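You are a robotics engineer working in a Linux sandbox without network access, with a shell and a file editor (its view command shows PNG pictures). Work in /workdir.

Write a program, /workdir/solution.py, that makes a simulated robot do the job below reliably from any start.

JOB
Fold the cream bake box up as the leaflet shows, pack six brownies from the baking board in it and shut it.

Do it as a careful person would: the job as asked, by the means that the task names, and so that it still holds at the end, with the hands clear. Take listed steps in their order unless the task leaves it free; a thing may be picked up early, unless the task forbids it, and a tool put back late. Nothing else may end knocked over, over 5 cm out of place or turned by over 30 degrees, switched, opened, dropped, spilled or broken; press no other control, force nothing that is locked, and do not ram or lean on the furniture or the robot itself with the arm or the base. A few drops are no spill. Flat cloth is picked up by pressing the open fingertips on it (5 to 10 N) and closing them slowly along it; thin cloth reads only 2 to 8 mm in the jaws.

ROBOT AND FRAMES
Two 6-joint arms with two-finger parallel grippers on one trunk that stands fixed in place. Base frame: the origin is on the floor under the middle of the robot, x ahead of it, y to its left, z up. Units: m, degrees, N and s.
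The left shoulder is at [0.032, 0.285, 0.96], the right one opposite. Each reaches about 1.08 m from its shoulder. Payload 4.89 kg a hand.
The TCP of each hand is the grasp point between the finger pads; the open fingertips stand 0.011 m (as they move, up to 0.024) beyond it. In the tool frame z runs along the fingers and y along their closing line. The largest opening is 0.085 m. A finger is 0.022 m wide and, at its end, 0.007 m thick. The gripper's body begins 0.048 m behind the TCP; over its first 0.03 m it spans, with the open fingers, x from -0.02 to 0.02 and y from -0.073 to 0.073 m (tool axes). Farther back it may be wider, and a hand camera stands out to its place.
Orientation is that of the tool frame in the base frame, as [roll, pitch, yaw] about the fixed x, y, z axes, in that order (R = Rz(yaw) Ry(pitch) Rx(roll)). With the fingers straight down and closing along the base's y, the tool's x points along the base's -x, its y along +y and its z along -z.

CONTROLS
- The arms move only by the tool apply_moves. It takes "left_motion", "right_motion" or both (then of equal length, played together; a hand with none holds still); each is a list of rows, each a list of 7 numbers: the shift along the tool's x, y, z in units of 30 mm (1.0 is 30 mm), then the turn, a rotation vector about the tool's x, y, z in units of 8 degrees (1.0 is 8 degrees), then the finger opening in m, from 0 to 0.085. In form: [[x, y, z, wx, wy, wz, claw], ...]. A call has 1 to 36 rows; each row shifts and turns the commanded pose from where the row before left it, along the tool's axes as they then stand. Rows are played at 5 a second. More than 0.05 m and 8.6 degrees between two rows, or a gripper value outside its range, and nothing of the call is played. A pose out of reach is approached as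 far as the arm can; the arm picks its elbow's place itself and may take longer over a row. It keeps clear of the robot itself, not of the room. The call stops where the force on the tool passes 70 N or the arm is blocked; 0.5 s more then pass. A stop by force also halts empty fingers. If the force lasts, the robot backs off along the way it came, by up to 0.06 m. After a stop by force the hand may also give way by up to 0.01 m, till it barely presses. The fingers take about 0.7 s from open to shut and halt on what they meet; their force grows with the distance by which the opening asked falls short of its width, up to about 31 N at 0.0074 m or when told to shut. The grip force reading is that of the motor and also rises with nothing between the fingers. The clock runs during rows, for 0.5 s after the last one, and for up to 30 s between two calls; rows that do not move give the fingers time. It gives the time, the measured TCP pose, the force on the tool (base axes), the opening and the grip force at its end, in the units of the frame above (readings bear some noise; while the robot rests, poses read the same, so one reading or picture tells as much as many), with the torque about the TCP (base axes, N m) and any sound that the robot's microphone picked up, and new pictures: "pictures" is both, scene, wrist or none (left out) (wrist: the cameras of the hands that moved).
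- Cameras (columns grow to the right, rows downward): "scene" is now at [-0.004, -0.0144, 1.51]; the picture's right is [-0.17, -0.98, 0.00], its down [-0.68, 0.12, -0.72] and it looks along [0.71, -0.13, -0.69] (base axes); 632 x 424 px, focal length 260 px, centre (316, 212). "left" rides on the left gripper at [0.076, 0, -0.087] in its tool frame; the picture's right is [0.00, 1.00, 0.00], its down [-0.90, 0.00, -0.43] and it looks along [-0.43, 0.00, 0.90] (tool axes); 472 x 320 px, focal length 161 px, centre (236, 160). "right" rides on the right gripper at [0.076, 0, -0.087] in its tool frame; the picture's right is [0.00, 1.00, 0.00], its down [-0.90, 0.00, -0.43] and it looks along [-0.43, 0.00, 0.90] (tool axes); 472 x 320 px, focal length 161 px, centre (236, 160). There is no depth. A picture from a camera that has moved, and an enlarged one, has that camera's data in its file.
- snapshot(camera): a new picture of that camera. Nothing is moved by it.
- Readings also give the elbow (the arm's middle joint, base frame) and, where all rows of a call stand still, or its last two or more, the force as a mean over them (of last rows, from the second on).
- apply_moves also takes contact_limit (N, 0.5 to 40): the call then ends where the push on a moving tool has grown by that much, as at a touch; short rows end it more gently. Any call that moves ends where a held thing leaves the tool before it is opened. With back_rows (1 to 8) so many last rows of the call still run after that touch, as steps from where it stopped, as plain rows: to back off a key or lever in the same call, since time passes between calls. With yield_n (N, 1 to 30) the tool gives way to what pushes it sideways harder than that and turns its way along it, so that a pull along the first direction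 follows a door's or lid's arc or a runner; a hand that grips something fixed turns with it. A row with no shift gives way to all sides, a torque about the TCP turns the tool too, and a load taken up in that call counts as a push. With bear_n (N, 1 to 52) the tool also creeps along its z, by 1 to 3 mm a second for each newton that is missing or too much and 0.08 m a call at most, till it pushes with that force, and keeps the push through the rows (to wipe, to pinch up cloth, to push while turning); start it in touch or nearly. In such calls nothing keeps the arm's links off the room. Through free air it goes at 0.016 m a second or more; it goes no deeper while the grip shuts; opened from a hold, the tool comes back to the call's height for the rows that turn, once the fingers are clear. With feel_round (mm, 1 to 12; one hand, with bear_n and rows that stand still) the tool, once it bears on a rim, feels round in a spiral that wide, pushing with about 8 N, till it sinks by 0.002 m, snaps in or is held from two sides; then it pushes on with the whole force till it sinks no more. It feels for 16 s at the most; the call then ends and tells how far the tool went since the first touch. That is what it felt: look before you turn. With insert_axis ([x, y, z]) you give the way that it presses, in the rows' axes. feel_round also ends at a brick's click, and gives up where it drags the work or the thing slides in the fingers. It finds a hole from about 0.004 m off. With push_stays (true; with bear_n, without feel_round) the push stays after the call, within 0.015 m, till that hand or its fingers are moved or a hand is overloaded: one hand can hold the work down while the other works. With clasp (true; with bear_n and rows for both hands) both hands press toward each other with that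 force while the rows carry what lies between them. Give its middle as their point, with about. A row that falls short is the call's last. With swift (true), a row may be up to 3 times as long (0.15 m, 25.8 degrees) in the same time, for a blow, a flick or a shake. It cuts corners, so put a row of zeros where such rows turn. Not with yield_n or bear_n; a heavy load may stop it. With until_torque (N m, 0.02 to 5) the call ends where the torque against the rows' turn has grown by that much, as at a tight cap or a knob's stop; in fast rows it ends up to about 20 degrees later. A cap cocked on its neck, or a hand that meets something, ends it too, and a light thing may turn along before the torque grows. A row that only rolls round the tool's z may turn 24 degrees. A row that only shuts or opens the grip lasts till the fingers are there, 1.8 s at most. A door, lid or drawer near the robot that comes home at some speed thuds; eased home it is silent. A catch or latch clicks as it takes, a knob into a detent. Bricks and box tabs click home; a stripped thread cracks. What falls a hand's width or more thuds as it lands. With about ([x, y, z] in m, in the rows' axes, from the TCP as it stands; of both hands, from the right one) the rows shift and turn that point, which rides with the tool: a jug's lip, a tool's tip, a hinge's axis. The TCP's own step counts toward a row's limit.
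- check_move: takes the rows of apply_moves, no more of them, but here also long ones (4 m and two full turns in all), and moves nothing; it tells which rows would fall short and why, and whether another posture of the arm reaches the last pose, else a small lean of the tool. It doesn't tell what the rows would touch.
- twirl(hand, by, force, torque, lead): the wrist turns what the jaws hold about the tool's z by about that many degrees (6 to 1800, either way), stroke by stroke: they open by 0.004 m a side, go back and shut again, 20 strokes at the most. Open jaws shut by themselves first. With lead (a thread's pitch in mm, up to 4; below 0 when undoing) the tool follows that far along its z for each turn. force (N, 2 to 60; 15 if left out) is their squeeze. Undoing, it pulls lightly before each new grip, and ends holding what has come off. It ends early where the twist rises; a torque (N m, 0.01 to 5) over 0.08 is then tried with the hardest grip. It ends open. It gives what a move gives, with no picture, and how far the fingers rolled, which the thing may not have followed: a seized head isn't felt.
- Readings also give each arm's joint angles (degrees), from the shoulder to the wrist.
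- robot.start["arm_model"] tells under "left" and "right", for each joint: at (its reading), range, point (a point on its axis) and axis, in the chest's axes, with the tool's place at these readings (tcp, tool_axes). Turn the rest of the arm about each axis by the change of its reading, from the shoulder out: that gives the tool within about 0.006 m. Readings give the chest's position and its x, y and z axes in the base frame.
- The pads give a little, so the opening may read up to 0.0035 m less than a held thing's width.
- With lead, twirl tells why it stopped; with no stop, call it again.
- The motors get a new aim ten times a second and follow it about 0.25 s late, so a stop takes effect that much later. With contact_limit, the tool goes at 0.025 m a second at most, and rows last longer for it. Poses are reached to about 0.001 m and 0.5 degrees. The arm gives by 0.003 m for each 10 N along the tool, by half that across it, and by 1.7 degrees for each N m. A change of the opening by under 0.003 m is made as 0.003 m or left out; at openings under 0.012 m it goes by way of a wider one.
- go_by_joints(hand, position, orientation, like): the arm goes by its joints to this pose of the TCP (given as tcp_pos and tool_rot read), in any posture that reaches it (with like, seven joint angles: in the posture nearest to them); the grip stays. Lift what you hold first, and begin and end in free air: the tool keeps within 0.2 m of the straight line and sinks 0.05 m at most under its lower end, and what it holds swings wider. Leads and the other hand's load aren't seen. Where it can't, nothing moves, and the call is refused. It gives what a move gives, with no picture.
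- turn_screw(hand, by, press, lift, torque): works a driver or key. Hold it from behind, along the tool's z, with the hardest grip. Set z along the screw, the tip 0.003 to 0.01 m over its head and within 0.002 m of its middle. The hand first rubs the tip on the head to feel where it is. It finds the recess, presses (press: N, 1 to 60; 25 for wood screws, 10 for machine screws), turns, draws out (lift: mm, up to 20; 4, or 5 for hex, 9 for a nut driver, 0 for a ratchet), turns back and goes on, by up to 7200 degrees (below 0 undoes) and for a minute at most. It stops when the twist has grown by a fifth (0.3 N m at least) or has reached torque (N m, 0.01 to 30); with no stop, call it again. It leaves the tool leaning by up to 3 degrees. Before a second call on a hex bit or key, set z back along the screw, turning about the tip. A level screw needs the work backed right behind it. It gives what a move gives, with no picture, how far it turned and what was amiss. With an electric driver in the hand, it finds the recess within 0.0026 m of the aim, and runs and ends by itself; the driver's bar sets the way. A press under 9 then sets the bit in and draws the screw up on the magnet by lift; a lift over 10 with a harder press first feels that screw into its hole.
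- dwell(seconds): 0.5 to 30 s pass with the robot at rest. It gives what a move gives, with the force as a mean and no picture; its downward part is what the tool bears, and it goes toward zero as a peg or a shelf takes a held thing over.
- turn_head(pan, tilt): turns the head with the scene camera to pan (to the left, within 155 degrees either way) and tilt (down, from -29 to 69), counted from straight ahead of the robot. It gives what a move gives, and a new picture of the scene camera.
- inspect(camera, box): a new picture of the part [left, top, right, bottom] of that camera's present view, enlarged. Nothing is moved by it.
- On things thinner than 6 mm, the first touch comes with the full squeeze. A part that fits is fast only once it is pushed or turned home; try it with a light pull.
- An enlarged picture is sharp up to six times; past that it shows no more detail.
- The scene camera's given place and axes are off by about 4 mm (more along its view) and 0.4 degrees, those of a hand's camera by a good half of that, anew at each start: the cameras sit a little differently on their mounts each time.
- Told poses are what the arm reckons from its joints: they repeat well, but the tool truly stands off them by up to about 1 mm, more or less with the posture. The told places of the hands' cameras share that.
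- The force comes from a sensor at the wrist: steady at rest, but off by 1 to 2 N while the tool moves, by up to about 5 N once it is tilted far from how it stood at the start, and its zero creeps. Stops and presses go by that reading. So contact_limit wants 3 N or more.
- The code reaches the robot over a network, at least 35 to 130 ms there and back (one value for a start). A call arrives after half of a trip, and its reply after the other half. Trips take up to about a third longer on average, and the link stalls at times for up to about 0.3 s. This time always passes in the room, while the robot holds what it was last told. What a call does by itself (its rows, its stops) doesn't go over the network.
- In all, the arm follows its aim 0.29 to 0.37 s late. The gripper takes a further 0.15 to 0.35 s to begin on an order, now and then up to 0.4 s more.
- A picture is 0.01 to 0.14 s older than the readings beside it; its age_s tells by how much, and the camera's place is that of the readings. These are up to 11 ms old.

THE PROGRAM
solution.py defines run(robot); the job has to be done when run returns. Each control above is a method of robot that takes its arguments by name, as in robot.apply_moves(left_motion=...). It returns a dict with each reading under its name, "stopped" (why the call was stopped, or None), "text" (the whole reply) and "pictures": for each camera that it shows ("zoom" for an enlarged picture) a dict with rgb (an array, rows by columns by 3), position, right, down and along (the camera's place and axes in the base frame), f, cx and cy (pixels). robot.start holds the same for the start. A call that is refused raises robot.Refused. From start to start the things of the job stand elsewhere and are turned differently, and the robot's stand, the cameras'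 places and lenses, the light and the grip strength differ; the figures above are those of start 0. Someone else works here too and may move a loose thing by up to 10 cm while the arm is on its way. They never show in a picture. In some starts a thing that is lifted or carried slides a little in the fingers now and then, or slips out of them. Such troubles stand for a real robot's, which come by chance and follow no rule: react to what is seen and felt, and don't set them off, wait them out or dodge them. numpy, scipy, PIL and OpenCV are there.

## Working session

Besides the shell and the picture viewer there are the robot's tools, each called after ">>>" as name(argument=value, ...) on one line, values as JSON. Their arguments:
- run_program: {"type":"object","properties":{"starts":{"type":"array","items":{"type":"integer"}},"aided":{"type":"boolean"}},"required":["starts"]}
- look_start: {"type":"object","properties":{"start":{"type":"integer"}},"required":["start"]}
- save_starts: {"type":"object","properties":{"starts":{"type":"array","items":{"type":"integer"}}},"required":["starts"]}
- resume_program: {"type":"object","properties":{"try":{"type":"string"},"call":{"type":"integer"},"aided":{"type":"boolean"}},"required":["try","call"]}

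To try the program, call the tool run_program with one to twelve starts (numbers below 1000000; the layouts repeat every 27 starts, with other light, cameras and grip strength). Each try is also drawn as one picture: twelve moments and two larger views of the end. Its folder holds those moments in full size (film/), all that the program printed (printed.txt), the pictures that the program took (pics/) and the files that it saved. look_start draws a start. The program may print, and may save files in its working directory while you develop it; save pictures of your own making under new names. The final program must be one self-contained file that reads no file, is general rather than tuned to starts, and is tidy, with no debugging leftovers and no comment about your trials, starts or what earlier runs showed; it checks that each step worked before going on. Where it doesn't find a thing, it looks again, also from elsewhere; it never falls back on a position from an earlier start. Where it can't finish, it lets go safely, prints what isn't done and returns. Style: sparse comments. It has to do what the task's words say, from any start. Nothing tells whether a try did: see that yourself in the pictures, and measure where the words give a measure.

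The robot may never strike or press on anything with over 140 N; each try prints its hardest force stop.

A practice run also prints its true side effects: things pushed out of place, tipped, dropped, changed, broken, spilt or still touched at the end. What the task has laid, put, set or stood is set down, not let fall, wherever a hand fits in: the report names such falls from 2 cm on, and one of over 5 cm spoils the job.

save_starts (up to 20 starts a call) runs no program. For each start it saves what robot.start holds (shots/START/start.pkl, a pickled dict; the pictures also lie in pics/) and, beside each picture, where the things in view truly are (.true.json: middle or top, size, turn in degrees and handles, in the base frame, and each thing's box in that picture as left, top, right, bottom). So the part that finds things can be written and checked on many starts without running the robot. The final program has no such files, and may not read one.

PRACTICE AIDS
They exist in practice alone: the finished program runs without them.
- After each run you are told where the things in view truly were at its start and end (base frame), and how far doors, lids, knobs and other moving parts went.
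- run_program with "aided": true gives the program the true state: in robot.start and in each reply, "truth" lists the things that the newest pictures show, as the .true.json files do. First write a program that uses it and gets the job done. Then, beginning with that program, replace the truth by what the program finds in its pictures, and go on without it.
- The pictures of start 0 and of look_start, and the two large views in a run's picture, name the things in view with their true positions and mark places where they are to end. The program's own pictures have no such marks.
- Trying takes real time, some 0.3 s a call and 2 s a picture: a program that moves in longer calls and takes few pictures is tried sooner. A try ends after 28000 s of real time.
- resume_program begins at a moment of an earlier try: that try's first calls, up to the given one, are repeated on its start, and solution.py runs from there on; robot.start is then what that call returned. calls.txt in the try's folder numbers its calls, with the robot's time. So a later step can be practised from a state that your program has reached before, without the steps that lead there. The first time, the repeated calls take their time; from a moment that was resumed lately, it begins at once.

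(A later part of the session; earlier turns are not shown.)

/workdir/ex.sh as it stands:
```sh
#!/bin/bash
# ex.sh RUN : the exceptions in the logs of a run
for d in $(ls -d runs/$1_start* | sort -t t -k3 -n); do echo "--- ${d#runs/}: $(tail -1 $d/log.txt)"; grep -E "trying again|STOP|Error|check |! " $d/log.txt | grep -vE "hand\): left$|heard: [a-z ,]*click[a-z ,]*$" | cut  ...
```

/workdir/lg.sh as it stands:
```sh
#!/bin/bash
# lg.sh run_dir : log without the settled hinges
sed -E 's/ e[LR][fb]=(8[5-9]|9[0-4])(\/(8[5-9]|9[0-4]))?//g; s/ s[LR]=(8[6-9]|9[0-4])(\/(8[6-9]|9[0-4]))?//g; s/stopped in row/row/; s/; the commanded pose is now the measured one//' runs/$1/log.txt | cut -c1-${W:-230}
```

>>> run_program(starts=[42,52,47,26,28,44,41,32,35,39,38,49], aided=true)

```text
start 42: the program ran to its end; ended at 1010 s after 550 calls; force stops 0; side effects: none; picture: runs/045_start42/film.png
truly, at the start (base frame, m): cream bake box middle [0.799, 0.138, 0.741], turned 4.0 degrees; brownie middle [0.85, -0.237, 0.761], turned 106.0 degrees; cream bake box inside top [0.799, 0.14, 0.743], turned 4.0 degrees; brownie middle [0.93, -0.219, 0.761], turned 101.0 degrees; brownie middle [1.028, -0.274, 0.761], turned 103.0 degrees; brownie middle [0.948, -0.293, 0.761], turned 103.0 degrees; brownie middle [0.867, -0.312, 0.761], turned 103.0 degrees; brownie middle [1.011, -0.2, 0.761], turned 98.0 degrees; cream bake box left side middle [0.687, 0.13, 0.741], turned to 0.0 degrees (shut 90.0, open 0.0); cream bake box left back ear middle [0.679, 0.246, 0.741], turned to 0.0 degrees (shut 90.0, open 0.0); cream bake box left front ear middle [0.696, 0.013, 0.741], turned to -0.0 degrees (shut 90.0, open 0.0); cream bake box left lid wing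 middle [0.68, 0.363, 0.741], turned to 0.0 degrees (shut 90.0, open 0.0); cream bake box back wall middle [0.79, 0.255, 0.741], turned to -0.0 degrees (shut 90.0, open 0.0); cream bake box front wall middle [0.808, 0.021, 0.741], turned to -0.0 degrees (shut 90.0, open 0.0); cream bake box lid middle [0.782, 0.367, 0.741], turned to 0.0 degrees (shut 90.0, open 0.0); cream bake box wall top middle [0.81, -0.007, 0.741], turned to -0.0 degrees (shut 90.0, open 0.0)
truly, at the end (base frame, m): cream bake box middle [0.737, 0.037, 0.741], turned 90.0 degrees
truly, parts that move: cream bake box left side turns from 90 (shut) to 0 (open) degrees: 0 at the start, 0 to 152.8 on the way, 89.6 at the end; cream bake box left back ear turns from 90 (shut) to 0 (open) degrees: 0 at the start, -51 to 90 on the way, 90 at the end; cream bake box left front ear turns from 90 (shut) to 0 (open) degrees: -0 at the start, -51 to 92.3 on the way, 89.6 at the end; cream bake box left lid wing turns from 90 (shut) to 0 (open) degrees: 0 at the start, 0 to 93 on the way, 87.9 at the end; cream bake box back wall turns from 90 (shut) to 0 (open) degrees: -0 at the start, -0.4 to 90.5 on the way, 90.5 at the end; cream bake box front wall turns from 90 (shut) to 0 (open) degrees: -0 at the start, -0.1 to 90.6 on the way, 89.5 at the end; cream bake box lid turns from 90 (shut) to 0 (open) degrees: 0 at the start, -0.9 to 91.7 on the way, 91.7 at the end; cream bake box wall top turns from 90 (shut) to 0 (open) degrees: -0 at the start, -0 to 93.9 on the way, 93.9 at the end

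start 52: the program ran to its end; ended at 896 s after 459 calls; force stops 0; side effects: none; picture: runs/045_start52/film.png
truly, at the start (base frame, m): cream bake box middle [0.807, 0.108, 0.741], turned 15.0 degrees; brownie middle [0.867, -0.229, 0.761], turned -23.0 degrees; cream bake box inside top [0.807, 0.11, 0.743], turned 15.0 degrees; brownie middle [0.834, -0.306, 0.761], turned -23.0 degrees; brownie middle [0.904, -0.335, 0.761], turned -28.0 degrees; brownie middle [0.937, -0.259, 0.761], turned -25.0 degrees; brownie middle [0.899, -0.153, 0.761], turned -23.0 degrees; brownie middle [0.969, -0.182, 0.761], turned -20.0 degrees; cream bake box left back ear middle [0.668, 0.191, 0.741], turned to 0.0 degrees (shut 90.0, open 0.0); cream bake box left lid wing middle [0.647, 0.306, 0.741], turned to 0.0 degrees (shut 90.0, open 0.0); cream bake box back wall middle [0.776, 0.221, 0.741], turned to -0.0 degrees (shut 90.0, open 0.0); cream bake box lid middle [0.746, 0.329, 0.741], turned to 0.0 degrees (shut 90.0, open 0.0); cream bake box left side middle [0.699, 0.079, 0.741], turned to 0.0 degrees (shut 90.0, open 0.0); cream bake box right back ear middle [0.884, 0.251, 0.741], turned to 0.0 degrees (shut 90.0, open 0.0); cream bake box lid flap middle [0.718, 0.433, 0.741], turned to 0.0 degrees (shut 90.0, open 0.0); cream bake box right lid wing middle [0.844, 0.36, 0.741], turned to 0.0 degrees (shut 90.0, open 0.0)
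truly, at the end (base frame, m): cream bake box middle [0.744, 0.044, 0.741], turned 91.0 degrees
truly, parts that move: cream bake box left back ear turns from 90 (shut) to 0 (open) degrees: 0 at the start, -49.7 to 90 on the way, 90 at the end; cream bake box left lid wing turns from 90 (shut) to 0 (open) degrees: 0 at the start, 0 to 95.4 on the way, 87.9 at the end; cream bake box back wall turns from 90 (shut) to 0 (open) degrees: -0 at the start, -0.1 to 90.5 on the way, 90.5 at the end; cream bake box lid turns from 90 (shut) to 0 (open) degrees: 0 at the start, -0.9 to 91.7 on the way, 91.7 at the end; cream bake box left side turns from 90 (shut) to 0 (open) degrees: 0 at the start, 0 to 152.4 on the way, 89.5 at the end; cream bake box right back ear turns from 90 (shut) to 0 (open) degrees: 0 at the start, -65.2 to 89.1 on the way, 89.1 at the end; cream bake box lid flap turns from 90 (shut) to 0 (open) degrees: 0 at the start, 0 to 147.1 on the way, 88.6 at the end; cream bake box right lid wing turns from 90 (shut) to 0 (open) degrees: 0 at the start, 0 to 90.7 on the way, 87.9 at the end

start 47: the program ran to its end; ended at 921 s after 485 calls; force stops 0; side effects: none; picture: runs/045_start47/film.png
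truly, at the start (base frame, m): cream bake box middle [0.795, 0.206, 0.741], turned -11.0 degrees; brownie middle [0.856, -0.061, 0.761], turned -45.0 degrees; cream bake box inside top [0.796, 0.207, 0.743], turned -11.0 degrees; brownie middle [0.798, -0.12, 0.761], turned -44.0 degrees; brownie middle [0.852, -0.173, 0.761], turned -47.0 degrees; brownie middle [0.794, -0.233, 0.761], turned -49.0 degrees; brownie middle [0.91, -0.114, 0.761], turned -42.0 degrees; brownie middle [0.74, -0.179, 0.761], turned -45.0 degrees; cream bake box left side middle [0.685, 0.228, 0.741], turned to 0.0 degrees (shut 90.0, open 0.0); cream bake box left back ear middle [0.708, 0.342, 0.741], turned to 0.0 degrees (shut 90.0, open 0.0); cream bake box left front ear middle [0.663, 0.112, 0.741], turned to -0.0 degrees (shut 90.0, open 0.0); cream bake box back wall middle [0.818, 0.321, 0.741], turned to -0.0 degrees (shut 90.0, open 0.0); cream bake box front wall middle [0.772, 0.091, 0.741], turned to -0.0 degrees (shut 90.0, open 0.0); cream bake box left lid wing middle [0.741, 0.454, 0.741], turned to 0.0 degrees (shut 90.0, open 0.0); cream bake box wall top middle [0.767, 0.062, 0.741], turned to -0.0 degrees (shut 90.0, open 0.0); cream bake box inner wall middle [0.761, 0.034, 0.741], turned to 0.0 degrees (shut 90.0, open 0.0)
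truly, at the end (base frame, m): cream bake box middle [0.742, 0.099, 0.741], turned 92.0 degrees
truly, parts that move: cream bake box left side turns from 90 (shut) to 0 (open) degrees: 0 at the start, 0 to 149.9 on the way, 89.9 at the end; cream bake box left back ear turns from 90 (shut) to 0 (open) degrees: 0 at the start, -39.7 to 90 on the way, 90 at the end; cream bake box left front ear turns from 90 (shut) to 0 (open) degrees: -0 at the start, -39.8 to 91.3 on the way, 89.6 at the end; cream bake box back wall turns from 90 (shut) to 0 (open) degrees: -0 at the start, -0.1 to 90.5 on the way, 90.5 at the end; cream bake box front wall turns from 90 (shut) to 0 (open) degrees: -0 at the start, -0.2 to 90.6 on the way, 89.5 at the end; cream bake box left lid wing turns from 90 (shut) to 0 (open) degrees: 0 at the start, 0 to 92 on the way, 87.9 at the end; cream bake box wall top turns from 90 (shut) to 0 (open) degrees: -0 at the start, -0 to 94.7 on the way, 94.6 at the end; cream bake box inner wall turns from 90 (shut) to 0 (open) degrees: 0 at the start, 0 to 105.6 on the way, 84.6 at the end

start 26: the program ran to its end; ended at 399 s after 678 calls; force stops 0; side effects: none; picture: runs/045_start26/film.png
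truly, at the start (base frame, m): cream bake box middle [0.813, 0.204, 0.741], turned 25.0 degrees; brownie middle [0.911, -0.138, 0.761], turned -94.0 degrees; cream bake box inside top [0.812, 0.206, 0.743], turned 25.0 degrees; brownie middle [0.921, -0.062, 0.761], turned -97.0 degrees; brownie middle [0.838, -0.052, 0.761], turned -97.0 degrees; brownie middle [0.756, -0.041, 0.761], turned -98.0 degrees; brownie middle [0.829, -0.127, 0.761], turned -99.0 degrees; brownie middle [0.746, -0.116, 0.761], turned -102.0 degrees; cream bake box left back ear middle [0.662, 0.263, 0.741], turned to 0.0 degrees (shut 90.0, open 0.0); cream bake box left lid wing middle [0.622, 0.372, 0.741], turned to 0.0 degrees (shut 90.0, open 0.0); cream bake box back wall middle [0.763, 0.31, 0.741], turned to -0.0 degrees (shut 90.0, open 0.0); cream bake box lid middle [0.716, 0.412, 0.741], turned to 0.0 degrees (shut 90.0, open 0.0); cream bake box left side middle [0.711, 0.157, 0.741], turned to 0.0 degrees (shut 90.0, open 0.0); cream bake box lid flap middle [0.67, 0.509, 0.741], turned to 0.0 degrees (shut 90.0, open 0.0); cream bake box right back ear middle [0.865, 0.357, 0.741], turned to 0.0 degrees (shut 90.0, open 0.0); cream bake box right lid wing middle [0.807, 0.458, 0.741], turned to 0.0 degrees (shut 90.0, open 0.0)
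truly, at the end (base frame, m): cream bake box middle [0.637, 0.225, 0.742], turned -89.0 degrees; brownie middle [0.911, -0.138, 0.761], turned -94.0 degrees; cream bake box inside top [0.639, 0.225, 0.743], turned -89.0 degrees; brownie middle [0.921, -0.062, 0.761], turned -97.0 degrees; brownie middle [0.838, -0.052, 0.761], turned -97.0 degrees; brownie middle [0.756, -0.041, 0.761], turned -98.0 degrees; brownie middle [0.829, -0.127, 0.761], turned -99.0 degrees; brownie middle [0.746, -0.116, 0.761], turned -102.0 degrees; cream bake box left side middle [0.636, 0.312, 0.767], turned to 88.4 degrees (shut 90.0, open 0.0); cream bake box left front ear middle [0.547, 0.282, 0.768], turned to 87.9 degrees (shut 90.0, open 0.0); cream bake box inner wall middle [0.472, 0.223, 0.78], turned to -0.0 degrees (shut 90.0, open 0.0); cream bake box wall top middle [0.497, 0.223, 0.767], turned to 0.0 degrees (shut 90.0, open 0.0); cream bake box left back ear middle [0.726, 0.284, 0.768], turned to 87.7 degrees (shut 90.0, open 0.0); cream bake box front wall middle [0.523, 0.223, 0.754], turned to 28.0 degrees (shut 90.0, open 0.0)
truly, parts that move: cream bake box left back ear turns from 90 (shut) to 0 (open) degrees: 0 at the start, -48.7 to 88.1 on the way, 87.7 at the end; cream bake box left lid wing turns from 90 (shut) to 0 (open) degrees: 0 at the start, 0 to 0 on the way, 0 at the end; cream bake box back wall turns from 90 (shut) to 0 (open) degrees: -0 at the start, -0 to 0.1 on the way, -0 at the end; cream bake box lid turns from 90 (shut) to 0 (open) degrees: 0 at the start, 0 to 0 on the way, 0 at the end; cream bake box left side turns from 90 (shut) to 0 (open) degrees: 0 at the start, 0 to 152.2 on the way, 88.4 at the end; cream bake box lid flap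 turns from 90 (shut) to 0 (open) degrees: 0 at the start, 0 to 0 on the way, 0 at the end; cream bake box right back ear turns from 90 (shut) to 0 (open) degrees: 0 at the start, -52.8 to 89.3 on the way, 89.2 at the end; cream bake box right lid wing turns from 90 (shut) to 0 (open) degrees: 0 at the start, 0 to 0.1 on the way, 0.1 at the end

start 28: the program ran to its end; ended at 847 s after 441 calls; force stops 0; side effects: none; picture: runs/045_start28/film.png
truly, at the start (base frame, m): cream bake box middle [0.807, 0.224, 0.741], turned -10.0 degrees; brownie middle [0.87, -0.2, 0.761], turned -120.0 degrees; cream bake box inside top [0.807, 0.225, 0.743], turned -10.0 degrees; brownie middle [0.796, -0.161, 0.761], turned -123.0 degrees; brownie middle [0.832, -0.094, 0.761], turned -118.0 degrees; brownie middle [0.905, -0.133, 0.761], turned -118.0 degrees; brownie middle [0.943, -0.239, 0.761], turned -115.0 degrees; brownie middle [0.979, -0.172, 0.761], turned -118.0 degrees; cream bake box left side middle [0.696, 0.244, 0.741], turned to 0.0 degrees (shut 90.0, open 0.0); cream bake box left back ear middle [0.718, 0.359, 0.741], turned to 0.0 degrees (shut 90.0, open 0.0); cream bake box left front ear middle [0.675, 0.129, 0.741], turned to -0.0 degrees (shut 90.0, open 0.0); cream bake box back wall middle [0.828, 0.339, 0.741], turned to -0.0 degrees (shut 90.0, open 0.0); cream bake box front wall middle [0.785, 0.108, 0.741], turned to -0.0 degrees (shut 90.0, open 0.0); cream bake box left lid wing middle [0.749, 0.471, 0.741], turned to 0.0 degrees (shut 90.0, open 0.0); cream bake box wall top middle [0.78, 0.08, 0.741], turned to -0.0 degrees (shut 90.0, open 0.0); cream bake box inner wall middle [0.775, 0.052, 0.741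], turned to 0.0 degrees (shut 90.0, open 0.0)
truly, at the end (base frame, m): cream bake box middle [0.792, 0.074, 0.741], turned 94.0 degrees
truly, parts that move: cream bake box left side turns from 90 (shut) to 0 (open) degrees: 0 at the start, 0 to 153.1 on the way, 89.5 at the end; cream bake box left back ear turns from 90 (shut) to 0 (open) degrees: 0 at the start, -52.2 to 90 on the way, 90 at the end; cream bake box left front ear turns from 90 (shut) to 0 (open) degrees: -0 at the start, -52.2 to 92.3 on the way, 89.6 at the end; cream bake box back wall turns from 90 (shut) to 0 (open) degrees: -0 at the start, -0 to 90.5 on the way, 90.5 at the end; cream bake box front wall turns from 90 (shut) to 0 (open) degrees: -0 at the start, -0.2 to 90.6 on the way, 89.4 at the end; cream bake box left lid wing turns from 90 (shut) to 0 (open) degrees: 0 at the start, 0 to 87.9 on the way, 87.9 at the end; cream bake box wall top turns from 90 (shut) to 0 (open) degrees: -0 at the start, -0 to 91.3 on the way, 91.2 at the end; cream bake box inner wall turns from 90 (shut) to 0 (open) degrees: 0 at the start, 0 to 101.4 on the way, 87.9 at the end

start 44: the program ran to its end; ended at 887 s after 446 calls; force stops 0; side effects: none; picture: runs/045_start44/film.png
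truly, at the start (base frame, m): cream bake box middle [0.821, 0.234, 0.741], turned 14.0 degrees; brownie middle [0.858, -0.097, 0.761], turned 113.0 degrees; cream bake box inside top [0.821, 0.236, 0.743], turned 14.0 degrees; brownie middle [0.965, -0.131, 0.761], turned 115.0 degrees; brownie middle [0.89, -0.166, 0.761], turned 115.0 degrees; brownie middle [0.814, -0.2, 0.761], turned 115.0 degrees; brownie middle [0.933, -0.062, 0.761], turned 110.0 degrees; brownie middle [0.782, -0.131, 0.761], turned 118.0 degrees; cream bake box left back ear middle [0.685, 0.321, 0.741], turned to 0.0 degrees (shut 90.0, open 0.0); cream bake box left lid wing middle [0.667, 0.436, 0.741], turned to 0.0 degrees (shut 90.0, open 0.0); cream bake box back wall middle [0.793, 0.348, 0.741], turned to -0.0 degrees (shut 90.0, open 0.0); cream bake box lid middle [0.767, 0.457, 0.741], turned to -0.0 degrees (shut 90.0, open 0.0); cream bake box left side middle [0.712, 0.208, 0.741], turned to 0.0 degrees (shut 90.0, open 0.0); cream bake box right back ear middle [0.902, 0.374, 0.741], turned to 0.0 degrees (shut 90.0, open 0.0); cream bake box right lid wing middle [0.865, 0.484, 0.741], turned to 0.0 degrees (shut 90.0, open 0.0); cream bake box lid flap middle [0.742, 0.561, 0.741], turned to 0.0 degrees (shut 90.0, open 0.0)
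truly, at the end (base frame, m): cream bake box middle [0.79, 0.081, 0.741], turned 91.0 degrees
truly, parts that move: cream bake box left back ear turns from 90 (shut) to 0 (open) degrees: 0 at the start, -47.9 to 89.8 on the way, 89.8 at the end; cream bake box left lid wing turns from 90 (shut) to 0 (open) degrees: 0 at the start, 0 to 94.2 on the way, 88 at the end; cream bake box back wall turns from 90 (shut) to 0 (open) degrees: -0 at the start, -0.6 to 90.3 on the way, 90.3 at the end; cream bake box lid turns from 90 (shut) to 0 (open) degrees: -0 at the start, -0.7 to 91.7 on the way, 91.7 at the end; cream bake box left side turns from 90 (shut) to 0 (open) degrees: 0 at the start, 0 to 152 on the way, 89.9 at the end; cream bake box right back ear turns from 90 (shut) to 0 (open) degrees: 0 at the start, -58.9 to 89.2 on the way, 89.2 at the end; cream bake box right lid wing turns from 90 (shut) to 0 (open) degrees: 0 at the start, 0 to 92.5 on the way, 87.9 at the end; cream bake box lid flap turns from 90 (shut) to 0 (open) degrees: 0 at the start, 0 to 151.2 on the way, 90.4 at the end

start 41: the program ran to its end; ended at 958 s after 580 calls; force stops 0; side effects: bake brownie0 on the floor; bake brownie0 was dropped, not set down; brownie was let fall 98 cm into its place; picture: runs/045_start41/film.png
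truly, at the start (base frame, m): cream bake box middle [0.835, 0.19, 0.741], turned -34.0 degrees; brownie middle [0.553, 0.002, 0.761], turned 171.0 degrees; cream bake box inside top [0.836, 0.191, 0.743], turned -34.0 degrees; brownie middle [0.617, -0.169, 0.761], turned 176.0 degrees; brownie middle [0.623, -0.086, 0.761], turned 176.0 degrees; brownie middle [0.547, -0.081, 0.761], turned 174.0 degrees; brownie middle [0.629, -0.003, 0.761], turned 176.0 degrees; brownie middle [0.541, -0.163, 0.761], turned 179.0 degrees; cream bake box left front ear middle [0.677, 0.154, 0.741], turned to -0.0 degrees (shut 90.0, open 0.0); cream bake box left side middle [0.742, 0.252, 0.741], turned to 0.0 degrees (shut 90.0, open 0.0); cream bake box inner wall middle [0.739, 0.045, 0.741], turned to 0.0 degrees (shut 90.0, open 0.0); cream bake box wall top middle [0.754, 0.068, 0.741], turned to -0.0 degrees (shut 90.0, open 0.0); cream bake box front wall middle [0.77, 0.092, 0.741], turned to -0.0 degrees (shut 90.0, open 0.0); baking board middle [0.585, -0.083, 0.745], turned 176.0 degrees; cream bake box left back ear middle [0.806, 0.349, 0.741], turned to 0.0 degrees (shut 90.0, open 0.0)
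truly, at the end (base frame, m): cream bake box middle [0.674, 0.192, 0.741], turned 45.0 degrees; brownie middle [0.508, 0.58, 0.016], turned 177.0 degrees; cream bake box inside top [0.673, 0.193, 0.743], turned 45.0 degrees; brownie middle [0.733, 0.181, 0.754], turned 135.0 degrees; brownie middle [0.684, 0.134, 0.754], turned 136.0 degrees; brownie middle [0.697, 0.216, 0.754], turned 136.0 degrees; brownie middle [0.649, 0.169, 0.754], turned 136.0 degrees; brownie middle [0.658, 0.251, 0.754], turned 136.0 degrees; cream bake box lid flap middle [0.466, 0.397, 0.844], turned to 89.4 degrees (shut 90.0, open 0.0); cream bake box right lid wing middle [0.587, 0.414, 0.806], turned to 42.2 degrees (shut 90.0, open 0.0); cream bake box lid middle [0.518, 0.346, 0.793], turned to -0.7 degrees (shut 90.0, open 0.0); cream bake box left lid wing middle [0.451, 0.276, 0.806], turned to 40.6 degrees (shut 90.0, open 0.0); cream bake box right back ear middle [0.651, 0.296, 0.767], turned to 88.3 degrees (shut 90.0, open 0.0); cream bake box back wall middle [0.592, 0.273, 0.751], turned to 22.2 degrees (shut 90.0, open 0.0); cream bake box left back ear middle [0.57, 0.214, 0.767], turned to 87.7 degrees (shut 90.0, open 0.0)
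truly, parts that move: cream bake box left front ear turns from 90 (shut) to 0 (open) degrees: -0 at the start, -50.4 to 92.3 on the way, 89.6 at the end; cream bake box left side turns from 90 (shut) to 0 (open) degrees: 0 at the start, 0 to 152.6 on the way, 90.3 at the end; cream bake box inner wall turns from 90 (shut) to 0 (open) degrees: 0 at the start, 0 to 99.1 on the way, 89.4 at the end; cream bake box wall top turns from 90 (shut) to 0 (open) degrees: -0 at the start, -0 to 93.2 on the way, 89.8 at the end; cream bake box front wall turns from 90 (shut) to 0 (open) degrees: -0 at the start, -0.3 to 90.6 on the way, 89.4 at the end; cream bake box left back ear turns from 90 (shut) to 0 (open) degrees: 0 at the start, -50.3 to 88.7 on the way, 87.7 at the end; cream bake box lid turns from 90 (shut) to 0 (open) degrees: 0 at the start, -0.7 to 12 on the way, -0.7 at the end; cream bake box back wall turns from 90 (shut) to 0 (open) degrees: -0 at the start, -0.1 to 22.6 on the way, 22.2 at the end

start 32: the program ran to its end; ended at 933 s after 482 calls; force stops 0; side effects: none; picture: runs/045_start32/film.png
truly, at the start (base frame, m): cream bake box middle [0.763, 0.232, 0.741], turned -10.0 degrees; brownie middle [0.891, -0.125, 0.761], turned -9.0 degrees; cream bake box inside top [0.764, 0.233, 0.743], turned -10.0 degrees; brownie middle [0.952, -0.219, 0.761], turned -11.0 degrees; brownie middle [0.966, -0.137, 0.761], turned -6.0 degrees; brownie middle [0.864, -0.288, 0.761], turned -10.0 degrees; brownie middle [0.939, -0.301, 0.761], turned -14.0 degrees; brownie middle [0.877, -0.207, 0.761], turned -9.0 degrees; cream bake box left front ear middle [0.632, 0.136, 0.741], turned to -0.0 degrees (shut 90.0, open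 0.0); cream bake box left side middle [0.653, 0.251, 0.741], turned to 0.0 degrees (shut 90.0, open 0.0); cream bake box wall top middle [0.738, 0.088, 0.741], turned to -0.0 degrees (shut 90.0, open 0.0); cream bake box inner wall middle [0.733, 0.06, 0.741], turned to 0.0 degrees (shut 90.0, open 0.0); cream bake box front wall middle [0.743, 0.116, 0.741], turned to -0.0 degrees (shut 90.0, open 0.0); cream bake box left back ear middle [0.674, 0.366, 0.741], turned to 0.0 degrees (shut 90.0, open 0.0); baking board middle [0.915, -0.213, 0.745], turned -9.0 degrees; cream bake box right front ear middle [0.853, 0.096, 0.741], turned to -0.0 degrees (shut 90.0, open 0.0)
truly, at the end (base frame, m): 
truly, parts that move: cream bake box left front ear turns from 90 (shut) to 0 (open) degrees: -0 at the start, -47.2 to 90 on the way, 89.6 at the end; cream bake box left side turns from 90 (shut) to 0 (open) degrees: 0 at the start, 0 to 151.8 on the way, 89.8 at the end; cream bake box wall top turns from 90 (shut) to 0 (open) degrees: -0 at the start, -0 to 98 on the way, 94.1 at the end; cream bake box inner wall turns from 90 (shut) to 0 (open) degrees: 0 at the start, 0 to 100.8 on the way, 85.1 at the end; cream bake box front wall turns from 90 (shut) to 0 (open) degrees: -0 at the start, -0.1 to 90.5 on the way, 89.5 at the end; cream bake box left back ear turns from 90 (shut) to 0 (open) degrees: 0 at the start, -47.2 to 90 on the way, 90 at the end; cream bake box right front ear turns from 90 (shut) to 0 (open) degrees: -0 at the start, -62.4 to 90 on the way, 89.6 at the end; cream bake box left lid wing turns from 90 (shut) to 0 (open) degrees: 0 at the start, 0 to 95.7 on the way, 88 at the end

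start 35: the program ran to its end; ended at 910 s after 451 calls; force stops 0; side effects: none; picture: runs/045_start35/film.png
truly, at the start (base frame, m): cream bake box middle [0.803, 0.248, 0.741], turned -30.0 degrees; brownie middle [0.839, -0.112, 0.761], turned -172.0 degrees; cream bake box inside top [0.803, 0.25, 0.743], turned -30.0 degrees; brownie middle [0.789, -0.288, 0.761], turned -168.0 degrees; brownie middle [0.776, -0.206, 0.761], turned -174.0 degrees; brownie middle [0.852, -0.195, 0.761], turned -171.0 degrees; brownie middle [0.864, -0.277, 0.761], turned -172.0 degrees; brownie middle [0.764, -0.124, 0.761], turned -176.0 degrees; cream bake box left front ear middle [0.647, 0.202, 0.741], turned to -0.0 degrees (shut 90.0, open 0.0); cream bake box inner wall middle [0.716, 0.097, 0.741], turned to 0.0 degrees (shut 90.0, open 0.0); cream bake box wall top middle [0.73, 0.122, 0.741], turned to -0.0 degrees (shut 90.0, open 0.0); cream bake box front wall middle [0.744, 0.147, 0.741], turned to -0.0 degrees (shut 90.0, open 0.0); cream bake box left side middle [0.705, 0.304, 0.741], turned to 0.0 degrees (shut 90.0, open 0.0); baking board middle [0.814, -0.2, 0.745], turned -172.0 degrees; cream bake box right front ear middle [0.841, 0.091, 0.741], turned to -0.0 degrees (shut 90.0, open 0.0); cream bake box left back ear middle [0.764, 0.405, 0.741], turned to 0.0 degrees (shut 90.0, open 0.0)
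truly, at the end (base frame, m): 
truly, parts that move: cream bake box left front ear turns from 90 (shut) to 0 (open) degrees: -0 at the start, -44.9 to 91.7 on the way, 89.6 at the end; cream bake box inner wall turns from 90 (shut) to 0 (open) degrees: 0 at the start, 0 to 101 on the way, 88.1 at the end; cream bake box wall top turns from 90 (shut) to 0 (open) degrees: -0 at the start, -0 to 91.1 on the way, 91.1 at the end; cream bake box front wall turns from 90 (shut) to 0 (open) degrees: -0 at the start, -0.1 to 90.6 on the way, 89.4 at the end; cream bake box left side turns from 90 (shut) to 0 (open) degrees: 0 at the start, 0 to 151.2 on the way, 89.5 at the end; cream bake box right front ear turns from 90 (shut) to 0 (open) degrees: -0 at the start, -63 to 91.6 on the way, 89.6 at the end; cream bake box left back ear turns from 90 (shut) to 0 (open) degrees: 0 at the start, -44.9 to 90.1 on the way, 90.1 at the end; cream bake box left lid wing turns from 90 (shut) to 0 (open) degrees: 0 at the start, 0 to 89.3 on the way, 87.9 at the end

start 39: the program ran to its end; ended at 399 s after 855 calls; force stops 0; side effects: none; picture: runs/045_start39/film.png
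truly, at the start (base frame, m): cream bake box middle [0.865, 0.316, 0.741], turned 24.0 degrees; brownie middle [0.89, -0.079, 0.761], turned -38.0 degrees; cream bake box inside top [0.864, 0.318, 0.743], turned 24.0 degrees; brownie middle [0.779, -0.092, 0.761], turned -41.0 degrees; brownie middle [0.724, -0.155, 0.761], turned -41.0 degrees; brownie middle [0.836, -0.141, 0.761], turned -43.0 degrees; brownie middle [0.833, -0.029, 0.761], turned -41.0 degrees; brownie middle [0.782, -0.204, 0.761], turned -45.0 degrees; cream bake box left side middle [0.762, 0.271, 0.741], turned to 0.0 degrees (shut 90.0, open 0.0); cream bake box left back ear middle [0.715, 0.378, 0.741], turned to 0.0 degrees (shut 90.0, open 0.0); baking board middle [0.807, -0.117, 0.745], turned -41.0 degrees; cream bake box left front ear middle [0.81, 0.164, 0.741], turned to -0.0 degrees (shut 90.0, open 0.0); cream bake box left lid wing middle [0.677, 0.488, 0.741], turned to 0.0 degrees (shut 90.0, open 0.0); cream bake box back wall middle [0.817, 0.424, 0.741], turned to -0.0 degrees (shut 90.0, open 0.0); cream bake box front wall middle [0.912, 0.209, 0.741], turned to -0.0 degrees (shut 90.0, open 0.0); cream bake box lid middle [0.772, 0.526, 0.741], turned to 0.0 degrees (shut 90.0, open 0.0)
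truly, at the end (base frame, m): cream bake box middle [0.635, 0.183, 0.742], turned -90.0 degrees; brownie middle [0.89, -0.079, 0.761], turned -38.0 degrees; cream bake box inside top [0.636, 0.183, 0.743], turned -90.0 degrees; brownie middle [0.779, -0.092, 0.761], turned -41.0 degrees; brownie middle [0.724, -0.155, 0.761], turned -41.0 degrees; brownie middle [0.836, -0.141, 0.761], turned -43.0 degrees; brownie middle [0.833, -0.029, 0.761], turned -41.0 degrees; brownie middle [0.782, -0.204, 0.761], turned -45.0 degrees; cream bake box left side middle [0.635, 0.271, 0.767], turned to 87.7 degrees (shut 90.0, open 0.0); cream bake box left front ear middle [0.546, 0.242, 0.768], turned to 87.9 degrees (shut 90.0, open 0.0)
truly, parts that move: cream bake box left side turns from 90 (shut) to 0 (open) degrees: 0 at the start, 0 to 150.6 on the way, 87.7 at the end; cream bake box left back ear turns from 90 (shut) to 0 (open) degrees: 0 at the start, -42.7 to 88.4 on the way, 88.4 at the end; cream bake box left front ear turns from 90 (shut) to 0 (open) degrees: -0 at the start, -42.7 to 89.1 on the way, 87.9 at the end; cream bake box left lid wing turns from 90 (shut) to 0 (open) degrees: 0 at the start, 0 to 0 on the way, 0 at the end; cream bake box back wall turns from 90 (shut) to 0 (open) degrees: -0 at the start, -0.2 to 0.3 on the way, -0 at the end; cream bake box front wall turns from 90 (shut) to 0 (open) degrees: -0 at the start, -0.3 to 27 on the way, 27 at the end; cream bake box lid turns from 90 (shut) to 0 (open) degrees: 0 at the start, 0 to 0 on the way, -0 at the end; cream bake box lid flap turns from 90 (shut) to 0 (open) degrees: 0 at the start, 0 to 0 on the way, 0 at the end

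start 38: the program ran to its end; ended at 882 s after 446 calls; force stops 0; side effects: none; picture: runs/045_start38/film.png
truly, at the start (base frame, m): cream bake box middle [0.832, 0.23, 0.741], turned 20.0 degrees; brownie middle [0.754, -0.125, 0.761], turned -25.0 degrees; cream bake box inside top [0.832, 0.232, 0.743], turned 20.0 degrees; brownie middle [0.857, -0.081, 0.761], turned -22.0 degrees; brownie middle [0.719, -0.2, 0.761], turned -25.0 degrees; brownie middle [0.788, -0.232, 0.761], turned -29.0 degrees; brownie middle [0.823, -0.156, 0.761], turned -27.0 degrees; brownie middle [0.788, -0.049, 0.761], turned -25.0 degrees; cream bake box left back ear middle [0.688, 0.303, 0.741], turned to 0.0 degrees (shut 90.0, open 0.0); cream bake box back wall middle [0.793, 0.341, 0.741], turned to -0.0 degrees (shut 90.0, open 0.0); cream bake box left side middle [0.727, 0.193, 0.741], turned to 0.0 degrees (shut 90.0, open 0.0); cream bake box left lid wing middle [0.658, 0.415, 0.741], turned to 0.0 degrees (shut 90.0, open 0.0); cream bake box lid middle [0.756, 0.446, 0.741], turned to 0.0 degrees (shut 90.0, open 0.0); cream bake box right back ear middle [0.899, 0.378, 0.741], turned to 0.0 degrees (shut 90.0, open 0.0); cream bake box right side middle [0.938, 0.268, 0.741], turned to 0.0 degrees (shut 90.0, open 0.0); cream bake box left front ear middle [0.766, 0.082, 0.741], turned to -0.0 degrees (shut 90.0, open 0.0)
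truly, at the end (base frame, m): cream bake box middle [0.742, 0.124, 0.741], turned 90.0 degrees
truly, parts that move: cream bake box left back ear turns from 90 (shut) to 0 (open) degrees: 0 at the start, -53.3 to 90 on the way, 90 at the end; cream bake box back wall turns from 90 (shut) to 0 (open) degrees: -0 at the start, -0.6 to 90.5 on the way, 90.5 at the end; cream bake box left side turns from 90 (shut) to 0 (open) degrees: 0 at the start, 0 to 153.5 on the way, 89.9 at the end; cream bake box left lid wing turns from 90 (shut) to 0 (open) degrees: 0 at the start, 0 to 95.6 on the way, 88 at the end; cream bake box lid turns from 90 (shut) to 0 (open) degrees: 0 at the start, -0.9 to 91 on the way, 91 at the end; cream bake box right back ear turns from 90 (shut) to 0 (open) degrees: 0 at the start, -55.8 to 89.7 on the way, 89.4 at the end; cream bake box right side turns from 90 (shut) to 0 (open) degrees: 0 at the start, 0 to 154.2 on the way, 89.8 at the end; cream bake box left front ear turns from 90 (shut) to 0 (open) degrees: -0 at the start, -53.4 to 91.6 on the way, 89.6 at the end

start 49: the program ran to its end; ended at 930 s after 462 calls; force stops 0; side effects: none; picture: runs/045_start49/film.png
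truly, at the start (base frame, m): cream bake box middle [0.864, 0.19, 0.741], turned 8.0 degrees; brownie middle [0.753, -0.312, 0.761], turned 162.0 degrees; cream bake box inside top [0.863, 0.192, 0.743], turned 8.0 degrees; brownie middle [0.882, -0.184, 0.761], turned 159.0 degrees; brownie middle [0.782, -0.234, 0.761], turned 157.0 degrees; brownie middle [0.853, -0.261, 0.761], turned 159.0 degrees; brownie middle [0.824, -0.339, 0.761], turned 159.0 degrees; brownie middle [0.811, -0.157, 0.761], turned 155.0 degrees; cream bake box left side middle [0.752, 0.175, 0.741], turned to 0.0 degrees (shut 90.0, open 0.0); cream bake box left front ear middle [0.768, 0.059, 0.741], turned to -0.0 degrees (shut 90.0, open 0.0); cream bake box left back ear middle [0.737, 0.291, 0.741], turned to 0.0 degrees (shut 90.0, open 0.0); cream bake box front wall middle [0.879, 0.074, 0.741], turned to -0.0 degrees (shut 90.0, open 0.0); baking board middle [0.818, -0.248, 0.745], turned 159.0 degrees; cream bake box wall top middle [0.883, 0.045, 0.741], turned to -0.0 degrees (shut 90.0, open 0.0); cream bake box left lid wing middle [0.732, 0.407, 0.741], turned to 0.0 degrees (shut 90.0, open 0.0); cream bake box inner wall middle [0.887, 0.017, 0.741], turned to 0.0 degrees (shut 90.0, open 0.0)
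truly, at the end (base frame, m): cream bake box middle [0.791, 0.04, 0.741], turned 91.0 degrees
truly, parts that move: cream bake box left side turns from 90 (shut) to 0 (open) degrees: 0 at the start, 0 to 150.8 on the way, 89.8 at the end; cream bake box left front ear turns from 90 (shut) to 0 (open) degrees: -0 at the start, -43.7 to 90 on the way, 89.6 at the end; cream bake box left back ear turns from 90 (shut) to 0 (open) degrees: 0 at the start, -43.6 to 89.9 on the way, 89.9 at the end; cream bake box front wall turns from 90 (shut) to 0 (open) degrees: -0 at the start, -0.2 to 90.5 on the way, 89.4 at the end; cream bake box wall top turns from 90 (shut) to 0 (open) degrees: -0 at the start, -0 to 90.8 on the way, 89.8 at the end; cream bake box left lid wing turns from 90 (shut) to 0 (open) degrees: 0 at the start, 0 to 91.9 on the way, 87.9 at the end; cream bake box inner wall turns from 90 (shut) to 0 (open) degrees: 0 at the start, 0 to 111 on the way, 89.4 at the end; cream bake box lid flap turns from 90 (shut) to 0 (open) degrees: 0 at the start, 0 to 150.5 on the way, 89.9 at the end
```

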